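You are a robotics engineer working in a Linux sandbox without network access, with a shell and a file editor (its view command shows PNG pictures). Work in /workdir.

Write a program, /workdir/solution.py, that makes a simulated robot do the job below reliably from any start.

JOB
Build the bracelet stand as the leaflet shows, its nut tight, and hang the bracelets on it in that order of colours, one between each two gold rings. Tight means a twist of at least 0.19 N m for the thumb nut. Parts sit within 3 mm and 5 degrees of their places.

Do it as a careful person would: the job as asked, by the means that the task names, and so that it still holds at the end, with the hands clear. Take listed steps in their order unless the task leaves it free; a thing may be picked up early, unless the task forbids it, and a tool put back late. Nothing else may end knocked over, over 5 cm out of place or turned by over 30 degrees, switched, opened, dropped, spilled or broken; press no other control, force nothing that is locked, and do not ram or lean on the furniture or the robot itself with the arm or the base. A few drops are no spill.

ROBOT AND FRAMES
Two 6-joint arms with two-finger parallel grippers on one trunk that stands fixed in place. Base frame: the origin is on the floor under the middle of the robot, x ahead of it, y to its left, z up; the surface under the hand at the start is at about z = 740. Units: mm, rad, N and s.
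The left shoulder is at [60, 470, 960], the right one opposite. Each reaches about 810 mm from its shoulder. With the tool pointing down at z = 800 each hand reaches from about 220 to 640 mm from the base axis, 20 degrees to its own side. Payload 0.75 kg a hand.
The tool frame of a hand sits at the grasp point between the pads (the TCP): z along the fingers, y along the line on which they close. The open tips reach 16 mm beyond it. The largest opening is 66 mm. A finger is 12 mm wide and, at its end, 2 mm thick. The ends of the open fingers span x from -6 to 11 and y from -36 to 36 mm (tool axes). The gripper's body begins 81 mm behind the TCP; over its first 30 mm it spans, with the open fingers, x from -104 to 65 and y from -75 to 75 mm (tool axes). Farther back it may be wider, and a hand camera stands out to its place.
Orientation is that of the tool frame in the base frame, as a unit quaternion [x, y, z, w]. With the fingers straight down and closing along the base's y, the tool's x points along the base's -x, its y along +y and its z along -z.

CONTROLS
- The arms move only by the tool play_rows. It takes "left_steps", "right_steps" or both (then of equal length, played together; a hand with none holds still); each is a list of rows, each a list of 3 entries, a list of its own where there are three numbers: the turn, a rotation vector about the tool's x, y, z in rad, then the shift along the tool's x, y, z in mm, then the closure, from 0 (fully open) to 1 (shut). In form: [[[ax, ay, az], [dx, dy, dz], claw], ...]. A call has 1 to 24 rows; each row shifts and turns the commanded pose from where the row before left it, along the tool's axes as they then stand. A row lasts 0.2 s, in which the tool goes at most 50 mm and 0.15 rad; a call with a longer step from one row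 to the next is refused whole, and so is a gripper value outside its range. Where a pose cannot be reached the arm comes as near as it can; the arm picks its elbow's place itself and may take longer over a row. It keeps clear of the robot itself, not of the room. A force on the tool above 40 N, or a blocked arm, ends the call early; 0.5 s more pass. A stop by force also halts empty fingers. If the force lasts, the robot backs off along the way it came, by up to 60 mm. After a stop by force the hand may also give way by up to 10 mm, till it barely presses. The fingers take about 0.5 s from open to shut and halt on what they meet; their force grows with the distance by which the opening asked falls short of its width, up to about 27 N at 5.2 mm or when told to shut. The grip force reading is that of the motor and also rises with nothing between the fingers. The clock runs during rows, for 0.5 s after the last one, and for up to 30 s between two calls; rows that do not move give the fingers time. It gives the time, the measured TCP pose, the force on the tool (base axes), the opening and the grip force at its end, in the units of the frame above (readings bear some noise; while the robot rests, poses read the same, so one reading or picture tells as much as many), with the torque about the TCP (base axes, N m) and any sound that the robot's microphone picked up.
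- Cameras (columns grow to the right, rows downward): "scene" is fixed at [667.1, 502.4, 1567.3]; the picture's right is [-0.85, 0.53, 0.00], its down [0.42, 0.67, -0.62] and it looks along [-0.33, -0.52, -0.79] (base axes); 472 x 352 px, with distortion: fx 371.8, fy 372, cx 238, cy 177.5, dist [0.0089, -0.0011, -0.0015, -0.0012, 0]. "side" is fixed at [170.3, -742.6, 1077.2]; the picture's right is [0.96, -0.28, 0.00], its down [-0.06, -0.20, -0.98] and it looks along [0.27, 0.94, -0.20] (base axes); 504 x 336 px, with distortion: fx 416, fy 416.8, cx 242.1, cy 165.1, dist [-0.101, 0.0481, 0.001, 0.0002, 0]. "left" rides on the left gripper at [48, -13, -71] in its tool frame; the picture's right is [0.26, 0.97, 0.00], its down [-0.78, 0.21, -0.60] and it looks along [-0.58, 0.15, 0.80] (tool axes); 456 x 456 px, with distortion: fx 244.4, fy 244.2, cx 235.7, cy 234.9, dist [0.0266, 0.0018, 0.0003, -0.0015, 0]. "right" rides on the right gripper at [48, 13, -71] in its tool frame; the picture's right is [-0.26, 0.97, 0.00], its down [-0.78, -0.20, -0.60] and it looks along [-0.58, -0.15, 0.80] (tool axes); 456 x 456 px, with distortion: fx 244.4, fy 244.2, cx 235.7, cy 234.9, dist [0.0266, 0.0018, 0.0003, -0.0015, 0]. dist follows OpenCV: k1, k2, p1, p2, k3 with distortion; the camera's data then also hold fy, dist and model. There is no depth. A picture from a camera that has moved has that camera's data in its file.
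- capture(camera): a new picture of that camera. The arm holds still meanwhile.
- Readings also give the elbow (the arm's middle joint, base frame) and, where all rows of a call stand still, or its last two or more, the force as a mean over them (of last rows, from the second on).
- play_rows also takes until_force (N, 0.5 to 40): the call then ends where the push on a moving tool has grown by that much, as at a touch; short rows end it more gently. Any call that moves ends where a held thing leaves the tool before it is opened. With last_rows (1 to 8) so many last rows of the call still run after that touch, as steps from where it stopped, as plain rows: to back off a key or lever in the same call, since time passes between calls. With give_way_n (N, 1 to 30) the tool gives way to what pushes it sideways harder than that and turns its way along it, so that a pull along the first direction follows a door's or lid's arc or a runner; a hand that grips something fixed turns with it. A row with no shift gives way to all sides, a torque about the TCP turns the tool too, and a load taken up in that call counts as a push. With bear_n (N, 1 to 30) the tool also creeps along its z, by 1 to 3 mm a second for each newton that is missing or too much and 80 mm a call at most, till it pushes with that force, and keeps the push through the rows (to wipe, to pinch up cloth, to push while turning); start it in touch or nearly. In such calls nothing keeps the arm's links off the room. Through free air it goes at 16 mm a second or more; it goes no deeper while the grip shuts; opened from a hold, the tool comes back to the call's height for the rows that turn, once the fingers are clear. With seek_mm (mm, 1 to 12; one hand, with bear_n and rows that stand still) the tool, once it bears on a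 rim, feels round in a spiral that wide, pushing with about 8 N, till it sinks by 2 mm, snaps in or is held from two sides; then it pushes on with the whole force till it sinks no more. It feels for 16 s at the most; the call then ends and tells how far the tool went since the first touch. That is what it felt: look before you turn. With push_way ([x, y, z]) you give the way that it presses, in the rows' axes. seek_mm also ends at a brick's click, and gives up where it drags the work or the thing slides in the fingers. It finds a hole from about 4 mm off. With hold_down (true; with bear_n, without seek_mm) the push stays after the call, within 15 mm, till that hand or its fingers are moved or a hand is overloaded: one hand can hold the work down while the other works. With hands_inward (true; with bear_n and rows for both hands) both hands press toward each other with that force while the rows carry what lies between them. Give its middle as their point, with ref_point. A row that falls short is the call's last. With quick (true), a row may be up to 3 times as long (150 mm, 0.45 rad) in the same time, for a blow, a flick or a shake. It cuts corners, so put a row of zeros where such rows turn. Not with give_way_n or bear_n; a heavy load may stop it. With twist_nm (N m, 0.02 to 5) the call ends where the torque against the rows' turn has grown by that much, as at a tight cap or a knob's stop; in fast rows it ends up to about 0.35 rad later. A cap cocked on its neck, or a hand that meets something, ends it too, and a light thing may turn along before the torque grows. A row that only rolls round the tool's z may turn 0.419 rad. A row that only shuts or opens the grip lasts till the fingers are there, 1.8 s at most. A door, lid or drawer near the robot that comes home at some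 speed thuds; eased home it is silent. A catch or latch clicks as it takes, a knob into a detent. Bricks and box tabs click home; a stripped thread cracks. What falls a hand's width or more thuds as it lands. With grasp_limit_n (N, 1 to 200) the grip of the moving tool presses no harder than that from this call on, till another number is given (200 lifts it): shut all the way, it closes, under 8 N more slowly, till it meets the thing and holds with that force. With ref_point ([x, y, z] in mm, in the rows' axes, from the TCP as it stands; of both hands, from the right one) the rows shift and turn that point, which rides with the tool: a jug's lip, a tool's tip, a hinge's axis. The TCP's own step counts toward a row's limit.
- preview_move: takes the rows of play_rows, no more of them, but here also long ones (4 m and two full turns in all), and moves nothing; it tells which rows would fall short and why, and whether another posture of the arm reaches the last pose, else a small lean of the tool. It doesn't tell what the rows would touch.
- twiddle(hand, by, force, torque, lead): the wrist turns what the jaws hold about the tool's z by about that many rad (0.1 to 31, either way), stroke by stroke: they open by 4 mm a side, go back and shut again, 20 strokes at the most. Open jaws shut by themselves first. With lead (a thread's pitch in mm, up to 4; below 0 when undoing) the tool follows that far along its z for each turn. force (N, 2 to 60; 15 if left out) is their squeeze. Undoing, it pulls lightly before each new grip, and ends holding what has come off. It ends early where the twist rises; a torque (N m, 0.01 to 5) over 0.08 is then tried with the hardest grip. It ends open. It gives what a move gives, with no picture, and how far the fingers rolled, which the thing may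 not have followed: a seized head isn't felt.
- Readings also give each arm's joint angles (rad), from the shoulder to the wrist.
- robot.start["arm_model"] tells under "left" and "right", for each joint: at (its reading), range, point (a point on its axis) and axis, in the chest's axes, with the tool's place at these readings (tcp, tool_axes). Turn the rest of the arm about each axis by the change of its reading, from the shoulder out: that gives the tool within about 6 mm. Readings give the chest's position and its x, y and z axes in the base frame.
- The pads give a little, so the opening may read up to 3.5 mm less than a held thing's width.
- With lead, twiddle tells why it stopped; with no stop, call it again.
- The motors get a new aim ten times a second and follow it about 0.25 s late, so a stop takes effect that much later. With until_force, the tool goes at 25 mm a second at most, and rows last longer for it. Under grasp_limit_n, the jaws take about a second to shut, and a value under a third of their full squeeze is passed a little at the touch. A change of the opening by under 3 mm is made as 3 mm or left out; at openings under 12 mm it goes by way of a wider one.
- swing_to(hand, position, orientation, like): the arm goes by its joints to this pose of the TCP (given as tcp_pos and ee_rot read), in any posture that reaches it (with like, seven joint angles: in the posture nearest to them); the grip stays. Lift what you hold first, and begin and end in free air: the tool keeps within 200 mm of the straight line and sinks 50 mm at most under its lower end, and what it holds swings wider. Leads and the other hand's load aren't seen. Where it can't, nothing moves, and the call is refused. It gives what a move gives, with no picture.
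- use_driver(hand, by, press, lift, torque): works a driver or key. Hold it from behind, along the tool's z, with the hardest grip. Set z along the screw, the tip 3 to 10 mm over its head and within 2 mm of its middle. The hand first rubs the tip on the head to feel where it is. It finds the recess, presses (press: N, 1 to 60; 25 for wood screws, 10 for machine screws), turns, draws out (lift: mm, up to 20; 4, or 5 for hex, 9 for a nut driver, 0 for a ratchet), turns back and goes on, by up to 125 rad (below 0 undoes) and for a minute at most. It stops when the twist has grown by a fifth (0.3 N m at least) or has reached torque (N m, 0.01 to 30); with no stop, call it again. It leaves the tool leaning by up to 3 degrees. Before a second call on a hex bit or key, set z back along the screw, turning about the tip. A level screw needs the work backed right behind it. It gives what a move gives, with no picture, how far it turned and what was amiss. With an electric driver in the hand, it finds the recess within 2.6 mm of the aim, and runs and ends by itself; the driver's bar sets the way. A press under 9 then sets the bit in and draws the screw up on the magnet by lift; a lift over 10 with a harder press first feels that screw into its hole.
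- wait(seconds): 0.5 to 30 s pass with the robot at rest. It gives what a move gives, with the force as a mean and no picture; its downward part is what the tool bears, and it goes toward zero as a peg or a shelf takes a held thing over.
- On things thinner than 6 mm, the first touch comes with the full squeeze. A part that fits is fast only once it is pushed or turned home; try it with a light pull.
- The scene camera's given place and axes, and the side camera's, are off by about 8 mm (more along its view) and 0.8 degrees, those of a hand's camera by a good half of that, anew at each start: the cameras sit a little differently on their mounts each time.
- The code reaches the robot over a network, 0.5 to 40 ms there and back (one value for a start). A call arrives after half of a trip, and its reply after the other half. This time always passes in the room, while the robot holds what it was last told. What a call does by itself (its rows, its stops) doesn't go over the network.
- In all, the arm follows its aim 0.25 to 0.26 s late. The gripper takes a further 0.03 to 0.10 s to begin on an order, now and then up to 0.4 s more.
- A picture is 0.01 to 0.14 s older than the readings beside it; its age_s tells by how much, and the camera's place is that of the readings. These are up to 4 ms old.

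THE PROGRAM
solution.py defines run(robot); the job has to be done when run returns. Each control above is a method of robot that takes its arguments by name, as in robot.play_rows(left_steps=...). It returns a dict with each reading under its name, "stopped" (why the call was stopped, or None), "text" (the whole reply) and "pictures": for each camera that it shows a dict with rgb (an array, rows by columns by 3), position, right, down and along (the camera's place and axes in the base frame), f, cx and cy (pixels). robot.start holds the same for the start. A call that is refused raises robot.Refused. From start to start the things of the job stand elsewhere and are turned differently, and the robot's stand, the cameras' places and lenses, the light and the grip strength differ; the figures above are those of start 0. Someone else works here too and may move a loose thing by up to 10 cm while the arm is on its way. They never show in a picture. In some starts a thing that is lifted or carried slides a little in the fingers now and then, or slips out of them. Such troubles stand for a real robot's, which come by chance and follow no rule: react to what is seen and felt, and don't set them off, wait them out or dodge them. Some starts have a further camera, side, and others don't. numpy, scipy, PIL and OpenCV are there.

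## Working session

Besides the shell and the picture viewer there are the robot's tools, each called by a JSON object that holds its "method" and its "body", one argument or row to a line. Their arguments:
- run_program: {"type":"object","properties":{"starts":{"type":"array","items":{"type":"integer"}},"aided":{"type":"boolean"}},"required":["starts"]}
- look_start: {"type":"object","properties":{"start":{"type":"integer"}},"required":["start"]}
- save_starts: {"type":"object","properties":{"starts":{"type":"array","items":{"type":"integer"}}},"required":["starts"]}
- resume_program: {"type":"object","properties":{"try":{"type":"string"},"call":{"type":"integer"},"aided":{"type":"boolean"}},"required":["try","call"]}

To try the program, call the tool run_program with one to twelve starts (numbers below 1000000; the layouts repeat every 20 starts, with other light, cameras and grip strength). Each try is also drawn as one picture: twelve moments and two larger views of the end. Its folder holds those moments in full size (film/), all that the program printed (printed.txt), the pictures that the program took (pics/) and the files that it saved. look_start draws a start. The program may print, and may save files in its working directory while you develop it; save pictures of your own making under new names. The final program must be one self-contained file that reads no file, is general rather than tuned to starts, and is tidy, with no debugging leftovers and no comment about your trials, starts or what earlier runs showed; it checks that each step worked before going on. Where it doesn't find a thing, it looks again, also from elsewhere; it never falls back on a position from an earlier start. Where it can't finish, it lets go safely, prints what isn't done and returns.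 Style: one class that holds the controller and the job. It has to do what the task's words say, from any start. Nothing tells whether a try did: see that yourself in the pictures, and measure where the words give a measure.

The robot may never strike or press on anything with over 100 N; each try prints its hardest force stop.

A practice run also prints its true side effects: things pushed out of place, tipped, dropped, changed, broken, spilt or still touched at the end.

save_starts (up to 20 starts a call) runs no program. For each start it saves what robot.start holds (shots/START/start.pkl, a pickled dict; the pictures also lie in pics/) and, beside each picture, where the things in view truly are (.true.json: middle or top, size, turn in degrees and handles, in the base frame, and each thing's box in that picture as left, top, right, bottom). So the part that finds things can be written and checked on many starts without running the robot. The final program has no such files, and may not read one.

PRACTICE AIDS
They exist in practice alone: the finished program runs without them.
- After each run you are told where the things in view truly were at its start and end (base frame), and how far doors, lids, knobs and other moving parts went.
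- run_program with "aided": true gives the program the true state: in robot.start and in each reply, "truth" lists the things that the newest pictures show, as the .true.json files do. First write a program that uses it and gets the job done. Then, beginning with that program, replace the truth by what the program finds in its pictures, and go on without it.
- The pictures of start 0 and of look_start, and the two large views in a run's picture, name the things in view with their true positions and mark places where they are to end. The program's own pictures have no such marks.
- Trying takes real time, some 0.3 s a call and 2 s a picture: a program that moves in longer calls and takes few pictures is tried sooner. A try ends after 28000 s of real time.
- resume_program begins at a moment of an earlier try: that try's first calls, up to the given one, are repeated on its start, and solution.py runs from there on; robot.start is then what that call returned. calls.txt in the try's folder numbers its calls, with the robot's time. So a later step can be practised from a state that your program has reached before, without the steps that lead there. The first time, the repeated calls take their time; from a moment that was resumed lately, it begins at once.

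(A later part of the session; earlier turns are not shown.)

View /workdir/v/a.png

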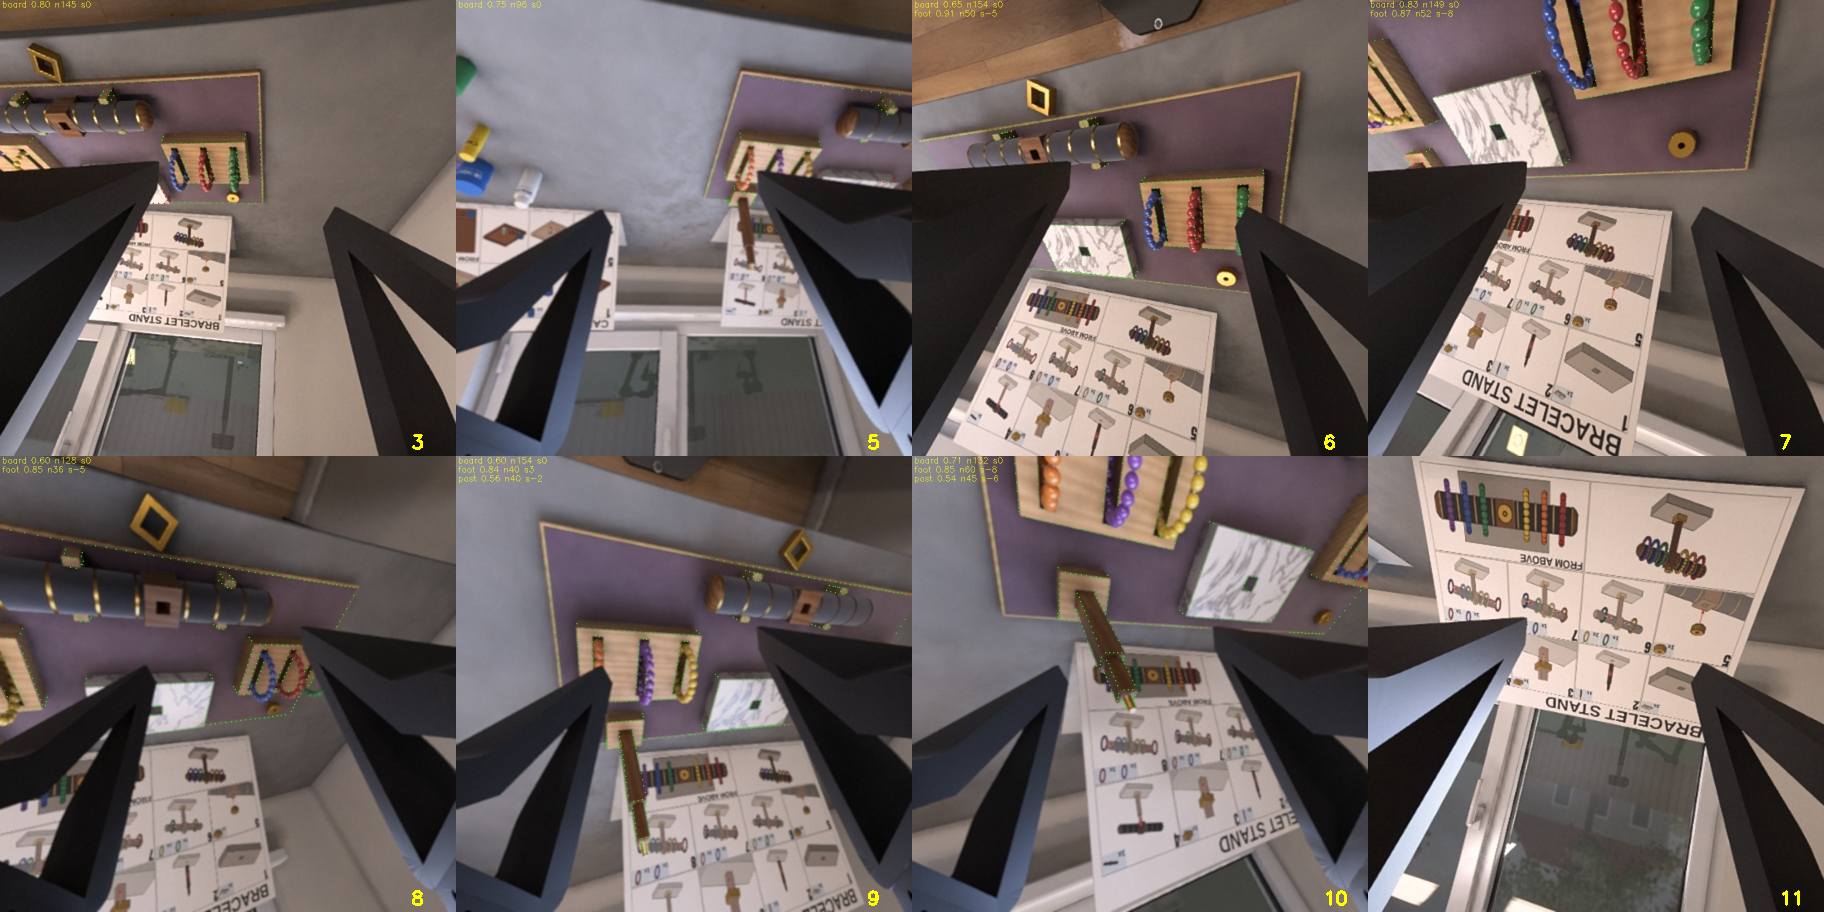

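```bash
cd /workdir; wc -l src/*.py dev/*.py; cat src/a_geometry.py src/b_pictures.py
```

```text
   361 src/a_geometry.py
   169 src/b_pictures.py
   457 src/c_core.py
    86 src/d_hands.py
    53 src/e_find.py
  1215 dev/core.py
    89 dev/debug.py
    21 dev/e1.py
    23 dev/e2.py
    11 dev/e3.py
    30 dev/e4.py
    58 dev/f1.py
    22 dev/f2.py
    24 dev/f3.py
   115 dev/fit0.py
     9 dev/g1.py
    32 dev/kin.py
    14 dev/mont.py
     8 dev/pv.py
    17 dev/t1.py
    34 dev/t10.py
     9 dev/t2.py
    20 dev/t3.py
    60 dev/t4.py
    28 dev/t5.py
    15 dev/t6.py
    14 dev/t7.py
    11 dev/t8.py
    15 dev/t9.py
    40 dev/vis0.py
    49 dev/x2.py
    78 dev/x_all.py
    35 dev/x_post.py
    24 dev/x_sl.py
    13 dev/x_sv.py
    40 dev/xlib.py
  3299 total
"""Builds the bracelet stand and hangs the bracelets on it. Units: mm, rad, N, s."""
from itertools import product
from types import SimpleNamespace

import cv2
import numpy as np
from numpy.linalg import norm
from scipy.ndimage import gaussian_filter1d
from scipy.sparse.csgraph import dijkstra
from scipy.spatial import ConvexHull
from scipy.spatial.transform import Rotation

# ---------------------------------------------------------------- poses (4 x 4 matrices)

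UP = np.array([0., 0., 1.])
DEG = np.pi / 180


def pose(place=(0, 0, 0), axes=np.eye(3)):
    matrix = np.eye(4)
    matrix[:3, :3], matrix[:3, 3] = axes, place
    return matrix


def cross_matrix(v):
    return np.array([[0, -v[2], v[1]], [v[2], 0, -v[0]], [-v[1], v[0], 0]])


def turn(*vector):
    """The rotation matrix of a rotation vector."""
    angle = norm(vector) + 1e-12
    k = cross_matrix(vector) / angle
    return np.eye(3) + np.sin(angle) * k + (1 - np.cos(angle)) * k @ k


def inverse(a):
    return pose(-a[:3, :3].T @ a[:3, 3], a[:3, :3].T)


def motion(vector):
    """The pose of a six-vector: a shift and a rotation vector."""
    return pose(vector[:3], turn(*vector[3:]))


def between(a, b):
    """The six-vector that leads from pose a to pose b, in the axes of a."""
    step = inverse(a) @ b
    return np.r_[step[:3, 3], Rotation.from_matrix(step[:3, :3]).as_rotvec()]


def apply(a, points):
    return np.asarray(points, float) @ a[:3, :3].T + a[:3, 3]


def adjoint(a):
    axes = a[:3, :3]
    return np.block([[axes, cross_matrix(a[:3, 3]) @ axes], [np.zeros((3, 3)), axes]])


def raised(a, height):
    return pose(UP * height) @ a


def spun(degrees):
    return pose(axes=turn(0, 0, degrees * DEG))


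def unit(v):
    return v / (norm(v, axis=-1, keepdims=True) + 1e-12)


def tool_axes(yaw, pitch, roll=0):
    """Fingers leaning from straight down by pitch, toward yaw, then rolled. In degrees."""
    return (turn(0, 0, yaw * DEG) @ turn(0, -pitch * DEG, 0) @ np.diag([-1., 1., -1.])
            @ turn(0, 0, roll * DEG))


def spread(shift, angle):
    """The covariance of a pose, from standard deviations in mm and degrees."""
    return np.diag(np.r_[np.ones(3) * shift, np.ones(3) * angle * DEG] ** 2)


# ---------------------------------------------------------------- the arms

HANDS = ('left', 'right')
SIDE = {'left': 1, 'right': -1}
OTHER = {'left': 'right', 'right': 'left'}
SHOULDER = {hand: np.array([60., 470. * SIDE[hand], 960.]) for hand in HANDS}
JOINT_SIGNS = {'left': np.array([-1, 1, 1, -1, 1, -1]), 'right': np.ones(6)}
JOINT_LOW = np.array([-3.0, -1.75, 0.08, -3.0, -1.78, -3.0])
JOINT_HIGH = np.array([3.0, 1.17, 3.0, 3.0, 2.14, 3.0])
UPPER_ARM = np.array([60., 0., 300.])
FOREARM = 300.
WRIST_TO_TCP = 199.8
WIDEST = 66.


def chain(hand, q):
    """The tool's pose at the joint angles q, each joint's axis, and a point on each axis."""
    waist = turn(0, 0, q[0])
    upper, lower = waist @ turn(0, q[1], 0), waist @ turn(0, q[1] + q[2], 0)
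    rolled = lower @ turn(0, 0, q[3])
    tool = rolled @ turn(0, q[4], 0) @ turn(0, 0, q[5])
    elbow = SHOULDER[hand] + upper @ UPPER_ARM
    wrist = elbow + lower[:, 2] * FOREARM
    axes = np.array([UP, waist[:, 1], waist[:, 1], lower[:, 2], rolled[:, 1], tool[:, 2]])
    points = np.array([SHOULDER[hand], SHOULDER[hand], elbow, wrist, wrist, wrist])
    return pose(wrist + tool[:, 2] * WRIST_TO_TCP, tool), axes, points


def stretch(hand, tool):
    """How far the wrist is from the shoulder."""
    return norm(apply(tool, [0, 0, -WRIST_TO_TCP]) - SHOULDER[hand])


def joint_angles(hand, tool, near):
    """The joint angles for a tool pose that lie nearest to near, or None."""
    wrist = apply(tool, [0, 0, -WRIST_TO_TCP]) - SHOULDER[hand]
    span, upper = norm(wrist), norm(UPPER_ARM)
    if not 150 < span < 603:
        return None
    waist, lean = np.arctan2(wrist[1], wrist[0]), np.arccos(wrist[2] / span)
    shoulder = (lean - np.arccos((upper ** 2 + span ** 2 - FOREARM ** 2) / (2 * upper * span))
                - np.arctan2(UPPER_ARM[0], UPPER_ARM[2]))
    forearm = lean + np.arccos((FOREARM ** 2 + span ** 2 - upper ** 2) / (2 * FOREARM * span))
    rest = (turn(0, 0, waist) @ turn(0, forearm, 0)).T @ tool[:3, :3]
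    bend = np.arccos(np.clip(rest[2, 2], -1, 1))
    both = [np.array([waist, shoulder, forearm - shoulder,
                      np.arctan2(s * rest[1, 2], s * rest[0, 2]), s * bend,
                      np.arctan2(s * rest[2, 1], -s * rest[2, 0])]) for s in (1, -1)]
    q = min(both, key=lambda angles: abs(angles - near).sum())
    return q if np.all((JOINT_LOW < q) & (q < JOINT_HIGH)) else None


def weight_torques(hand, q):
    """About what the arm's own weight asks of each joint (N m)."""
    tool, axes, points = chain(hand, q)
    shoulder, elbow, wrist = points[1:4]
    links = ((0.8, 0.3 * shoulder + 0.7 * elbow, 2), (0.75, 0.45 * elbow + 0.55 * wrist, 3),
             (0.95, apply(tool, [-12, 0, -125]), 6))
    torques = np.zeros(6)
    for mass, centre, joints in links:
        lever = centre - points[:joints]
        torques[:joints] += 9.81e-3 * mass * (lever[:, 0] * axes[:joints, 1]
                                              - lever[:, 1] * axes[:joints, 0])
    return torques


# ---------------------------------------------------------------- shapes

PLANES = 14
BEAD_RADIUS, RING_RADIUS, BEADS = 4.8, 32.7, 20


def corners(x, y, z):
    """The corners of a box. Each extent is a pair of limits or a half width."""
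    return np.array(list(product(*[e if np.ndim(e) else (-e, e) for e in (x, y, z)])), float)


def box_edges(x, y, z, bottom=True):
    c = corners(x, y, z)
    return [(c[i], c[i | bit]) for i in range(8) for bit in (1, 2, 4)
            if not i & bit and (bottom or (i | bit) & 1)]


def outline(points):
    return list(zip(points, np.roll(points, -1, axis=0)))


def rectangle(x, y, z):
    return outline(corners(x, y, (z, z))[[0, 2, 6, 4]])


def circle(radius, axis, at, count=24):
    """Points round the y (1) or z (2) axis, at a place along it."""
    angles = np.arange(count) * 2 * np.pi / count
    return np.insert(radius * np.c_[np.cos(angles), np.sin(angles)], axis, at, axis=1)


def drum(radius, axis, start, end):
    return np.vstack([circle(radius, axis, start, 12), circle(radius, axis, end, 12)])


def around(centre, half):
    return centre - half, centre + half


def skin(points, spacing):
    """Points on the surface of the convex hull of points."""
    found = [points]
    for triangle in points[ConvexHull(points).simplices]:
        n = int(norm(triangle - np.roll(triangle, 1, axis=0), axis=1).max() / spacing) + 1
        found.append(np.array([(i, j, n - i - j) for i in range(n + 1)
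                               for j in range(n + 1 - i)]) @ triangle / n)
    found = np.vstack(found)
    return found[np.unique(np.round(found / spacing), axis=0, return_index=True)[1].tolist()
                 + list(range(len(points)))]


def shape(solids=(), edges=(), rods=(), beads=(), spacing=6):
    """A rigid thing: convex solids and beads that hide and collide, and what a camera sees of it.

    Edges are pairs of points; rods (two points and a radius) and beads show their outlines."""
    beads = np.reshape(beads, (-1, 3))
    planes = np.tile([0, 0, 0, -1e6], (len(solids) + len(beads), PLANES, 1))
    centres = [(points.min(0) + points.max(0)) / 2 for points in solids]
    for k, points in enumerate(solids):
        faces = np.unique(ConvexHull(points).equations.round(4), axis=0)
        planes[k, :len(faces)] = faces
    radii = [norm(points - centre, axis=1).max() for points, centre in zip(solids, centres)]
    points = [skin(points, spacing) for points in solids]
    points += [beads + BEAD_RADIUS * way for way in np.r_[np.eye(3), -np.eye(3)]]
    return SimpleNamespace(planes=planes, centres=np.array(centres + list(beads)),
                           radii=np.array(radii + [BEAD_RADIUS] * len(beads)),
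                           size=norm(np.ptp(np.vstack(points), axis=0)),
                           points=np.vstack(points), edges=np.reshape(edges, (-1, 2, 3)),
                           rods=[(np.array(a), np.array(b), r) for a, b, r in rods], beads=beads)


# The kit. The board's origin is on its mat, the foot's at the mouth of its hole, the post's at its
# lower end, and that of every other part in its middle.
TABLE = -12.
FOOT_HEIGHT, HOLE_DEPTH = 26., 20.
SHAFT_TOP, TENON_TOP, STUD_TOP = 135., 173., 185.
GOLD_RINGS = (23., 55., 87., 119.)
RACK_X, RACK_TOP = -8., 28.
SLOTS = (145., 195., 245., -145., -195., -245.)
ON_BOARD = {'foot': (60, 0, FOOT_HEIGHT), 'post': (103, -210, 2), 'bar': (-105, 0, 28)}


def board_edge(x, y):
    """How far a place lies beyond the board's edge."""
    return np.maximum(abs(x) - 140, abs(y) - 290)


def board_shape():
    blocks = [(around(RACK_X, 47), around(195 * s, 70), (0, RACK_TOP)) for s in (1, -1)]
    blocks += [(around(103, 25), around(-210, 25), (0, 22))]
    blocks += [(around(-105 + 24.5 * a, 3.5), around(71 * b, 6), (0, 30))
               for a, b in product((1, -1), repeat=2)]
    edges = rectangle(138, 287.5, 0)
    edges += [edge for block in blocks for edge in box_edges(*block, bottom=False)]
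    edges += [edge for y in SLOTS
              for edge in rectangle(around(RACK_X, 39.3), around(y, 5.9), RACK_TOP)]
    return shape([corners(*block) for block in blocks + [(140, 290, (TABLE, 0))]], edges,
                 spacing=40)


def bar_shape():
    bands = [s * y + side for s, y, side in product((1, -1), GOLD_RINGS[1:], (1.4, -1.4))]
    edges = box_edges(20, 17, 20) + rectangle(6.65, 6.65, 20) + rectangle(6.65, 6.65, -20)
    edges += [edge for y in bands for edge in outline(circle(20.4, 1, y, 20))]
    return shape([corners(20, 17, 20), drum(20, 1, 17, 128), drum(20, 1, -128, -17)], edges,
                 [((0, 26 * s, 0), (0, 116 * s, 0), 20) for s in (1, -1)], spacing=8)


def sleeve_shape():
    walls = [(16, (9.6, 16), 8), (16, (-16, -9.6), 8), ((9.6, 16), 16, 8), ((-16, -9.6), 16, 8)]
    return shape([corners(*wall) for wall in walls],
                 box_edges(16, 16, 8) + rectangle(9.6, 9.6, 8) + rectangle(9.6, 9.6, -8))


def post_shape():
    shaft, tenon = (9, 9, (0, SHAFT_TOP)), (6, 6, (SHAFT_TOP, TENON_TOP))
    return shape([corners(*shaft), corners(*tenon), drum(3, 2, TENON_TOP, STUD_TOP)],
                 box_edges(*shaft) + box_edges(*tenon, bottom=False),
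                 [((0, 0, TENON_TOP), (0, 0, STUD_TOP), 3)])


SHAPES = {
    'board': board_shape(),
    'foot': shape([corners(50, 80, (-FOOT_HEIGHT, 0))],
                  box_edges(50, 80, (-FOOT_HEIGHT, -0.3), bottom=False) + rectangle(9.65, 9.65, 0),
                  spacing=40),
    'post': post_shape(),
    'sleeve': sleeve_shape(),
    'bar': bar_shape(),
    'nut': shape([drum(13, 2, -8, 8)],
                 outline(circle(13, 2, 8, 16)) + outline(circle(13, 2, -8, 16))
                 + outline(circle(3.2, 2, 8, 8)), [((0, 0, -8), (0, 0, 8), 13)]),
}
BRACELET = shape(beads=circle(RING_RADIUS, 1, 0, BEADS))

# The gripper. A finger's shape has its pad at y = 0; it lies on the side of y that its sign tells.
TIP = 16.
PINCH = np.array([4., 0., 15.])
FINGER = np.array([(9, -0.1, TIP), (9, 1.6, TIP), (-1, -0.1, TIP), (-1, 1.6, TIP),
                   (19.1, 5.2, -35), (19.1, 24, -35), (-19.2, 4.9, -35), (-19.2, 24, -35),
                   (22, 7.5, -62), (22, 30, -52), (-27, 6.5, -55), (-27, 30, -55)])


def pinching(place, *angles):
    """The tool pose whose fingertips meet at a place; the angles are those of tool_axes."""
    axes = tool_axes(*angles)
    return pose(place - axes @ PINCH, axes)


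def finger_shape(sign):
    points = FINGER * (1, sign, 1)
    knuckle = drum(9.5, 1, 5 * sign, 28 * sign) + (21, 0, -51.5)
    carriage = corners(21, sorted((6 * sign, 29 * sign)), (-81, -55))
    return shape([points[:8], points[4:], knuckle, carriage], points[[[0, 2], [1, 5], [2, 6]]],
                 spacing=4)


def palm_shape(side):
    blocks = [(22, 75, (-111, -81)), ((-66, -20), 18, (-130, -81)), ((-112, -62), 23, (-135, -95)),
              (32, 32, (-225, -111)), ((20, 66), sorted((-2 * side, -27 * side)), (-92, -66))]
    return shape([corners(*block) for block in blocks], spacing=10)


FINGERS = {sign: finger_shape(sign) for sign in (1, -1)}
PALMS = {hand: palm_shape(SIDE[hand]) for hand in HANDS}
LINK = shape([drum(30, 2, 0, FOREARM)], spacing=25)

# What else there is to keep clear of. In the board's axes: the table, the wall, the row of leaflets
# and the neighbouring job. In the base frame: the robot's own beam and mast.
SURROUNDINGS = shape([corners((-195, 600), (-1500, 620), (TABLE - 60, TABLE)),
                      corners(900, (620, 700), (-300, 900)),
                      np.vstack([corners((195, 400), (-1500, 310), (TABLE, TABLE)),
                                 corners((250, 400), (-1500, 310), (260, 260))]),
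                      corners((-195, 600), (-1500, -520), (TABLE, 120))], spacing=900)
TRUNK = shape([corners((-300, 170), 640, (700, 836)), corners((-200, 40), 60, (836, 1700))], spacing=900)


def gather(placed):
    """Joins the solids of several (shape, pose, margin) in the base frame."""
    planes = np.concatenate([thing.planes @ inverse(at) - (0, 0, 0, margin)
                             for thing, at, margin in placed])
    centres = np.concatenate([apply(at, thing.centres) for thing, at, _ in placed])
    radii = np.concatenate([thing.radii + margin for thing, _, margin in placed])
    return planes, centres, radii


def hidden(eye, points, solids):
    """Which points cannot be seen from the eye."""
    planes, centres, radii = solids
    rays, to_centres = points - eye, centres - eye
    lengths = norm(rays, axis=1)
    along = np.clip(unit(rays) @ to_centres.T, 0, lengths[:, None] - 0.3)
    miss = (to_centres ** 2).sum(1) - 2 * along * (unit(rays) @ to_centres.T) + along ** 2
    ray, solid = np.nonzero(miss < radii ** 2)
    rate = np.einsum('nkc,nc->nk', planes[solid, :, :3], rays[ray]) + 1e-12
    crossing = -(planes[solid] @ np.r_[eye, 1]) / rate
    enters = np.where(rate < 0, crossing, 0).max(1, initial=0)
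    leaves = np.where(rate > 0, crossing, 1).min(1, initial=1)
    return np.isin(np.arange(len(points)), ray[enters < leaves])


def gap(points, solids, limit=40.):
    """The least distance from the points to the solids, up to the limit."""
    planes, centres, radii = solids
    near = norm(np.clip(centres, points.min(0), points.max(0)) - centres, axis=1) < radii + limit
    planes, centres, radii = planes[near], centres[near], radii[near]
    squares = (points ** 2).sum(1)[:, None] - 2 * points @ centres.T + (centres ** 2).sum(1)
    point, solid = np.nonzero(squares < (radii + limit) ** 2)
    flat = np.einsum('nkc,nc->nk', planes[solid, :, :3], points[point]) + planes[solid, :, 3]
    ball = np.sqrt(abs(squares[point, solid])) - radii[solid]
    return np.maximum(flat.max(1), ball).min(initial=limit)


# ---------------------------------------------------------------- pictures

def camera_pose(picture):
    axes = np.array([picture['right'], picture['down'], picture['along']]).T
    return pose(picture['position'], Rotation.from_matrix(axes).as_matrix())


def project(picture, points):
    """The pixels of points given in the camera's axes."""
    x, y = np.moveaxis(points[..., :2] / np.maximum(points[..., 2:], 1e-3), -1, 0)
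    k1, k2, p1, p2, k3 = picture['dist']
    r2 = np.minimum(x * x + y * y, 2.5)
    scale = 1 + r2 * (k1 + r2 * (k2 + r2 * k3))
    u = x * scale + 2 * p1 * x * y + p2 * (r2 + 2 * x * x)
    v = y * scale + 2 * p2 * x * y + p1 * (r2 + 2 * y * y)
    return np.stack([picture['f'] * u + picture['cx'], picture['fy'] * v + picture['cy']], -1)


def in_view(picture, points, border=4):
    size = np.array(picture['rgb'].shape[1::-1])
    pixels = project(picture, points)
    return (points[..., 2] > 15) & np.all((pixels > border) & (pixels < size - 1 - border), -1)


def pick(image, pixels):
    pixels = pixels.astype(np.float32)
    return cv2.remap(image, pixels[..., 0], pixels[..., 1], cv2.INTER_LINEAR,
                     borderMode=cv2.BORDER_REPLICATE)


def goldness(picture):
    """How golden each pixel is, from 0 to 1."""
    red, green, blue = np.moveaxis(np.log(cv2.GaussianBlur(picture['rgb'], (0, 0), 0.8) + 8.), 2, 0)
    return np.clip(2.5 * (green - blue) - 0.6, 0, 1) * (red > green - 0.05) * (red - green < 0.9 * (green - blue))


def contour(picture, thing, eye, spacing):
    """Points along a shape's edges and outlines as seen from the eye, about spacing pixels apart.

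    Also gives their tangents and the number of the line that each lies on."""
    lines = [thing.edges]
    for a, b, radius in thing.rods:
        axis = unit(b - a)
        out = eye - a - axis * ((eye - a) @ axis)
        ratio = min(radius / norm(out), 1)
        for side in (1, -1):
            way = ratio * unit(out) + side * np.sqrt(1 - ratio ** 2) * np.cross(axis, unit(out))
            lines.append([(a + radius * way, b + radius * way)])
    lines = np.concatenate(lines)
    rays = unit(lines - eye)
    counts = (norm(rays[:, 0] - rays[:, 1], axis=1) * picture['f'] / spacing + 0.5).astype(int)
    line = np.repeat(np.arange(len(lines)), counts)
    share = (np.arange(len(line)) - np.repeat(np.cumsum(counts) - counts, counts) + 1)
    along = (lines[:, 1] - lines[:, 0])[line]
    points, tangents = lines[line, 0] + along * (share / (counts[line] + 1))[:, None], unit(along)
    if len(thing.beads):
        sight = unit(eye - thing.beads)[:, None]
        across = unit(np.cross(sight, (0.3, 0.1, 0.9)))
        ring = circle(1, 2, 0, 10)
        out = ring[:, :1] * across + ring[:, 1:2] * np.cross(sight, across)
        points = (thing.beads[:, None] + BEAD_RADIUS * out).reshape(-1, 3)
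        tangents = np.cross(sight, out).reshape(-1, 3)
        line = np.repeat(np.arange(len(thing.beads)), len(ring))
    return points, tangents, line


def image_motion(picture, at, points, tangents):
    """Pixels and normals of contour points of a thing whose pose in the camera is at, and how
    the pixels move with that pose."""
    seen = apply(at, points)
    pixels = project(picture, seen)
    along = unit(project(picture, apply(at, points + 0.1 * tangents)) - pixels)
    slopes = np.concatenate([np.broadcast_to(np.eye(2), (len(seen), 2, 2)),
                             -seen[:, :2, None] / seen[:, 2:, None]], axis=2)
    slopes = slopes * picture['f'] / seen[:, 2:, None] @ at[:3, :3]
    jacobian = np.concatenate([slopes, np.cross(points[:, None], slopes)], axis=2)
    return pixels, along @ [[0, 1], [-1, 0]], jacobian


def edge_strength(picture, level):
    """Edge strength above its surroundings, for eight normals, at 1 / 2 ** level of full size."""
    if 'strength' not in picture:
        image = cv2.GaussianBlur(np.log(picture['rgb'].astype(np.float32) + 15), (0, 0), 0.7)
        dx, dy = (cv2.Sobel(image, -1, *order, scale=1 / 8) for order in ((1, 0), (0, 1)))
        xx, xy, yy = (cv2.transform(a, np.ones((1, 3))) for a in (dx * dx, dx * dy, dy * dy))
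        size = np.sqrt(xx + yy) + 1e-6
        size = size / (size + 0.03 + cv2.GaussianBlur(size, (0, 0), 4)) / size ** 2
        maps = [np.maximum((xx - yy) * np.cos(a) + 2 * xy * np.sin(a), 0) * size
                for a in np.arange(8, dtype=np.float32) * np.float32(np.pi / 4)]
        pyramid = [cv2.GaussianBlur(np.dstack(maps), (0, 0), 0.7)]
        for _ in range(3):
            pyramid.append(cv2.pyrDown(pyramid[-1]))
        picture['strength'] = [(a - cv2.blur(a, (11, 11))) * 1.6 ** k for k, a in enumerate(pyramid)]
    return picture['strength'][level]


def rough_fits(picture, at, covariance, points, tangents, random):
    """Searches the poses that the covariance allows for those whose contour lies on edges."""
    pixels, normals, jacobian = image_motion(picture, at, points, tangents)
    bins = np.rint(np.arctan2(normals[:, 1], normals[:, 0]) * 8 / np.pi).astype(int) % 8
    moves = (jacobian @ np.linalg.cholesky(covariance)).reshape(-1, 6)
    _, sizes, modes = np.linalg.svd(moves / np.sqrt(len(points)), full_matrices=False)
    blur, tried = max(norm(sizes), 1.), random.normal(size=(2000, 6)) * 1.3 * (sizes > 0.4)
    while True:
        blur *= 0.6
        level = int(np.clip(np.log2(blur / 1.2), 0, 3))
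        strength = edge_strength(picture, level)
        shifted = (pixels + (tried @ modes @ moves.T).reshape(len(tried), -1, 2)) / 2 ** level
        u, v = (np.clip(shifted[..., k] + 0.5, 0, strength.shape[1 - k] - 1).astype(int)
                for k in (0, 1))
        score = strength[v, u, bins].mean(1) - 0.001 * (tried ** 2).sum(1)
        best = tried[np.argsort(-score)[:40]]
        if blur < 0.5:
            return at @ motion(np.linalg.cholesky(covariance) @ (best[:5].mean(0) @ modes))
        jitter = np.minimum(0.45 * blur / (sizes + 1e-9), 0.7) * (sizes > 0.4)
        tried = np.vstack([best, np.repeat(best, 20, axis=0) + random.normal(size=(800, 6)) * jitter])


def find_edges(picture, pixels, normals, reach):
    """Looks along each normal for the likeliest edge within reach: its pixel and its weight."""
    if 'linear' not in picture:
        picture['linear'] = (picture['rgb'].astype(np.float32) / 255) ** 2.2
    steps = np.arange(-reach - 2, reach + 2.1, 0.25)
    line = pixels[:, None] + normals[:, None] * steps[:, None]
    along = (normals @ [[0, 1], [-1, 0]])[:, None]
    profile = sum(pick(picture['linear'], line + k * along) for k in (-1, 0, 1)) / 3
    slope = 4 * norm(gaussian_filter1d(profile, 2, axis=1, order=1), axis=2)
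    before, here, after = slope[:, :-2], slope[:, 1:-1], slope[:, 2:]
    steps = steps[1:-1]
    score = ((here >= before) & (here > after) & (abs(steps) <= reach)) * np.sqrt(here) \
        * np.exp(-0.5 * (steps / (0.6 * reach)) ** 2)
    index = np.arange(len(pixels)), score.argmax(1)
    a, b, c = before[index], here[index], after[index]
    found = steps[index[1]] + 0.125 * np.clip((a - c) / (a - 2 * b + c - 1e-12), -1, 1)
    contrast = b / (norm(profile.mean(1), axis=1) + 0.02) * (score[index] > 0)
    return pixels + normals * found[:, None], np.clip((contrast - 0.05) / 0.15, 0, 1)


def fine_fit(picture, at, prior, covariance, points, tangents, line):
    """Fits a pose to the edges near its contour.

    Gives the pose, the information and the gradient about the prior, and the share that fitted."""
    stiffness = np.linalg.inv(covariance)
    crowd = np.bincount(line)[line]
    for reach, tolerance in ((3, 1.5), (2.5, 0.9), (2, 0.6), (2, 0.6)):
        pixels, normals, jacobian = image_motion(picture, at, points, tangents)
        found, weights = find_edges(picture, pixels, normals, reach)
        for _ in range(3):
            pixels, normals, jacobian = image_motion(picture, at, points, tangents)
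            rows = np.einsum('nc,nck->nk', normals, jacobian)
            bias = 0.2 ** 2 + (0.12 * norm(rows[:, :3], axis=1)) ** 2
            errors = ((found - pixels) * normals).sum(1)
            agrees = weights / (1 + errors ** 2 / (tolerance ** 2 + bias)) ** 1.5
            weighted = rows.T * agrees / (0.3 ** 2 + bias * (1 + crowd / 2))
            information, offset = weighted @ rows, between(prior, at)
            gradient = weighted @ errors + information @ offset
            at = at @ motion(np.linalg.solve(information + stiffness,
                                             weighted @ errors - stiffness @ offset))
    return SimpleNamespace(pose=at, information=information, gradient=gradient,
                           centre=points.mean(0), share=agrees.mean(), count=agrees.sum())


def range_doubt(at, centre):
    """The covariance of what a fit gets wrong however often it is made: the distance of a thing,
    which it takes from its size."""
    sight = np.r_[centre - inverse(at)[:3, 3], 0, 0, 0]
    return np.outer(sight, sight) * 0.015 ** 2
```

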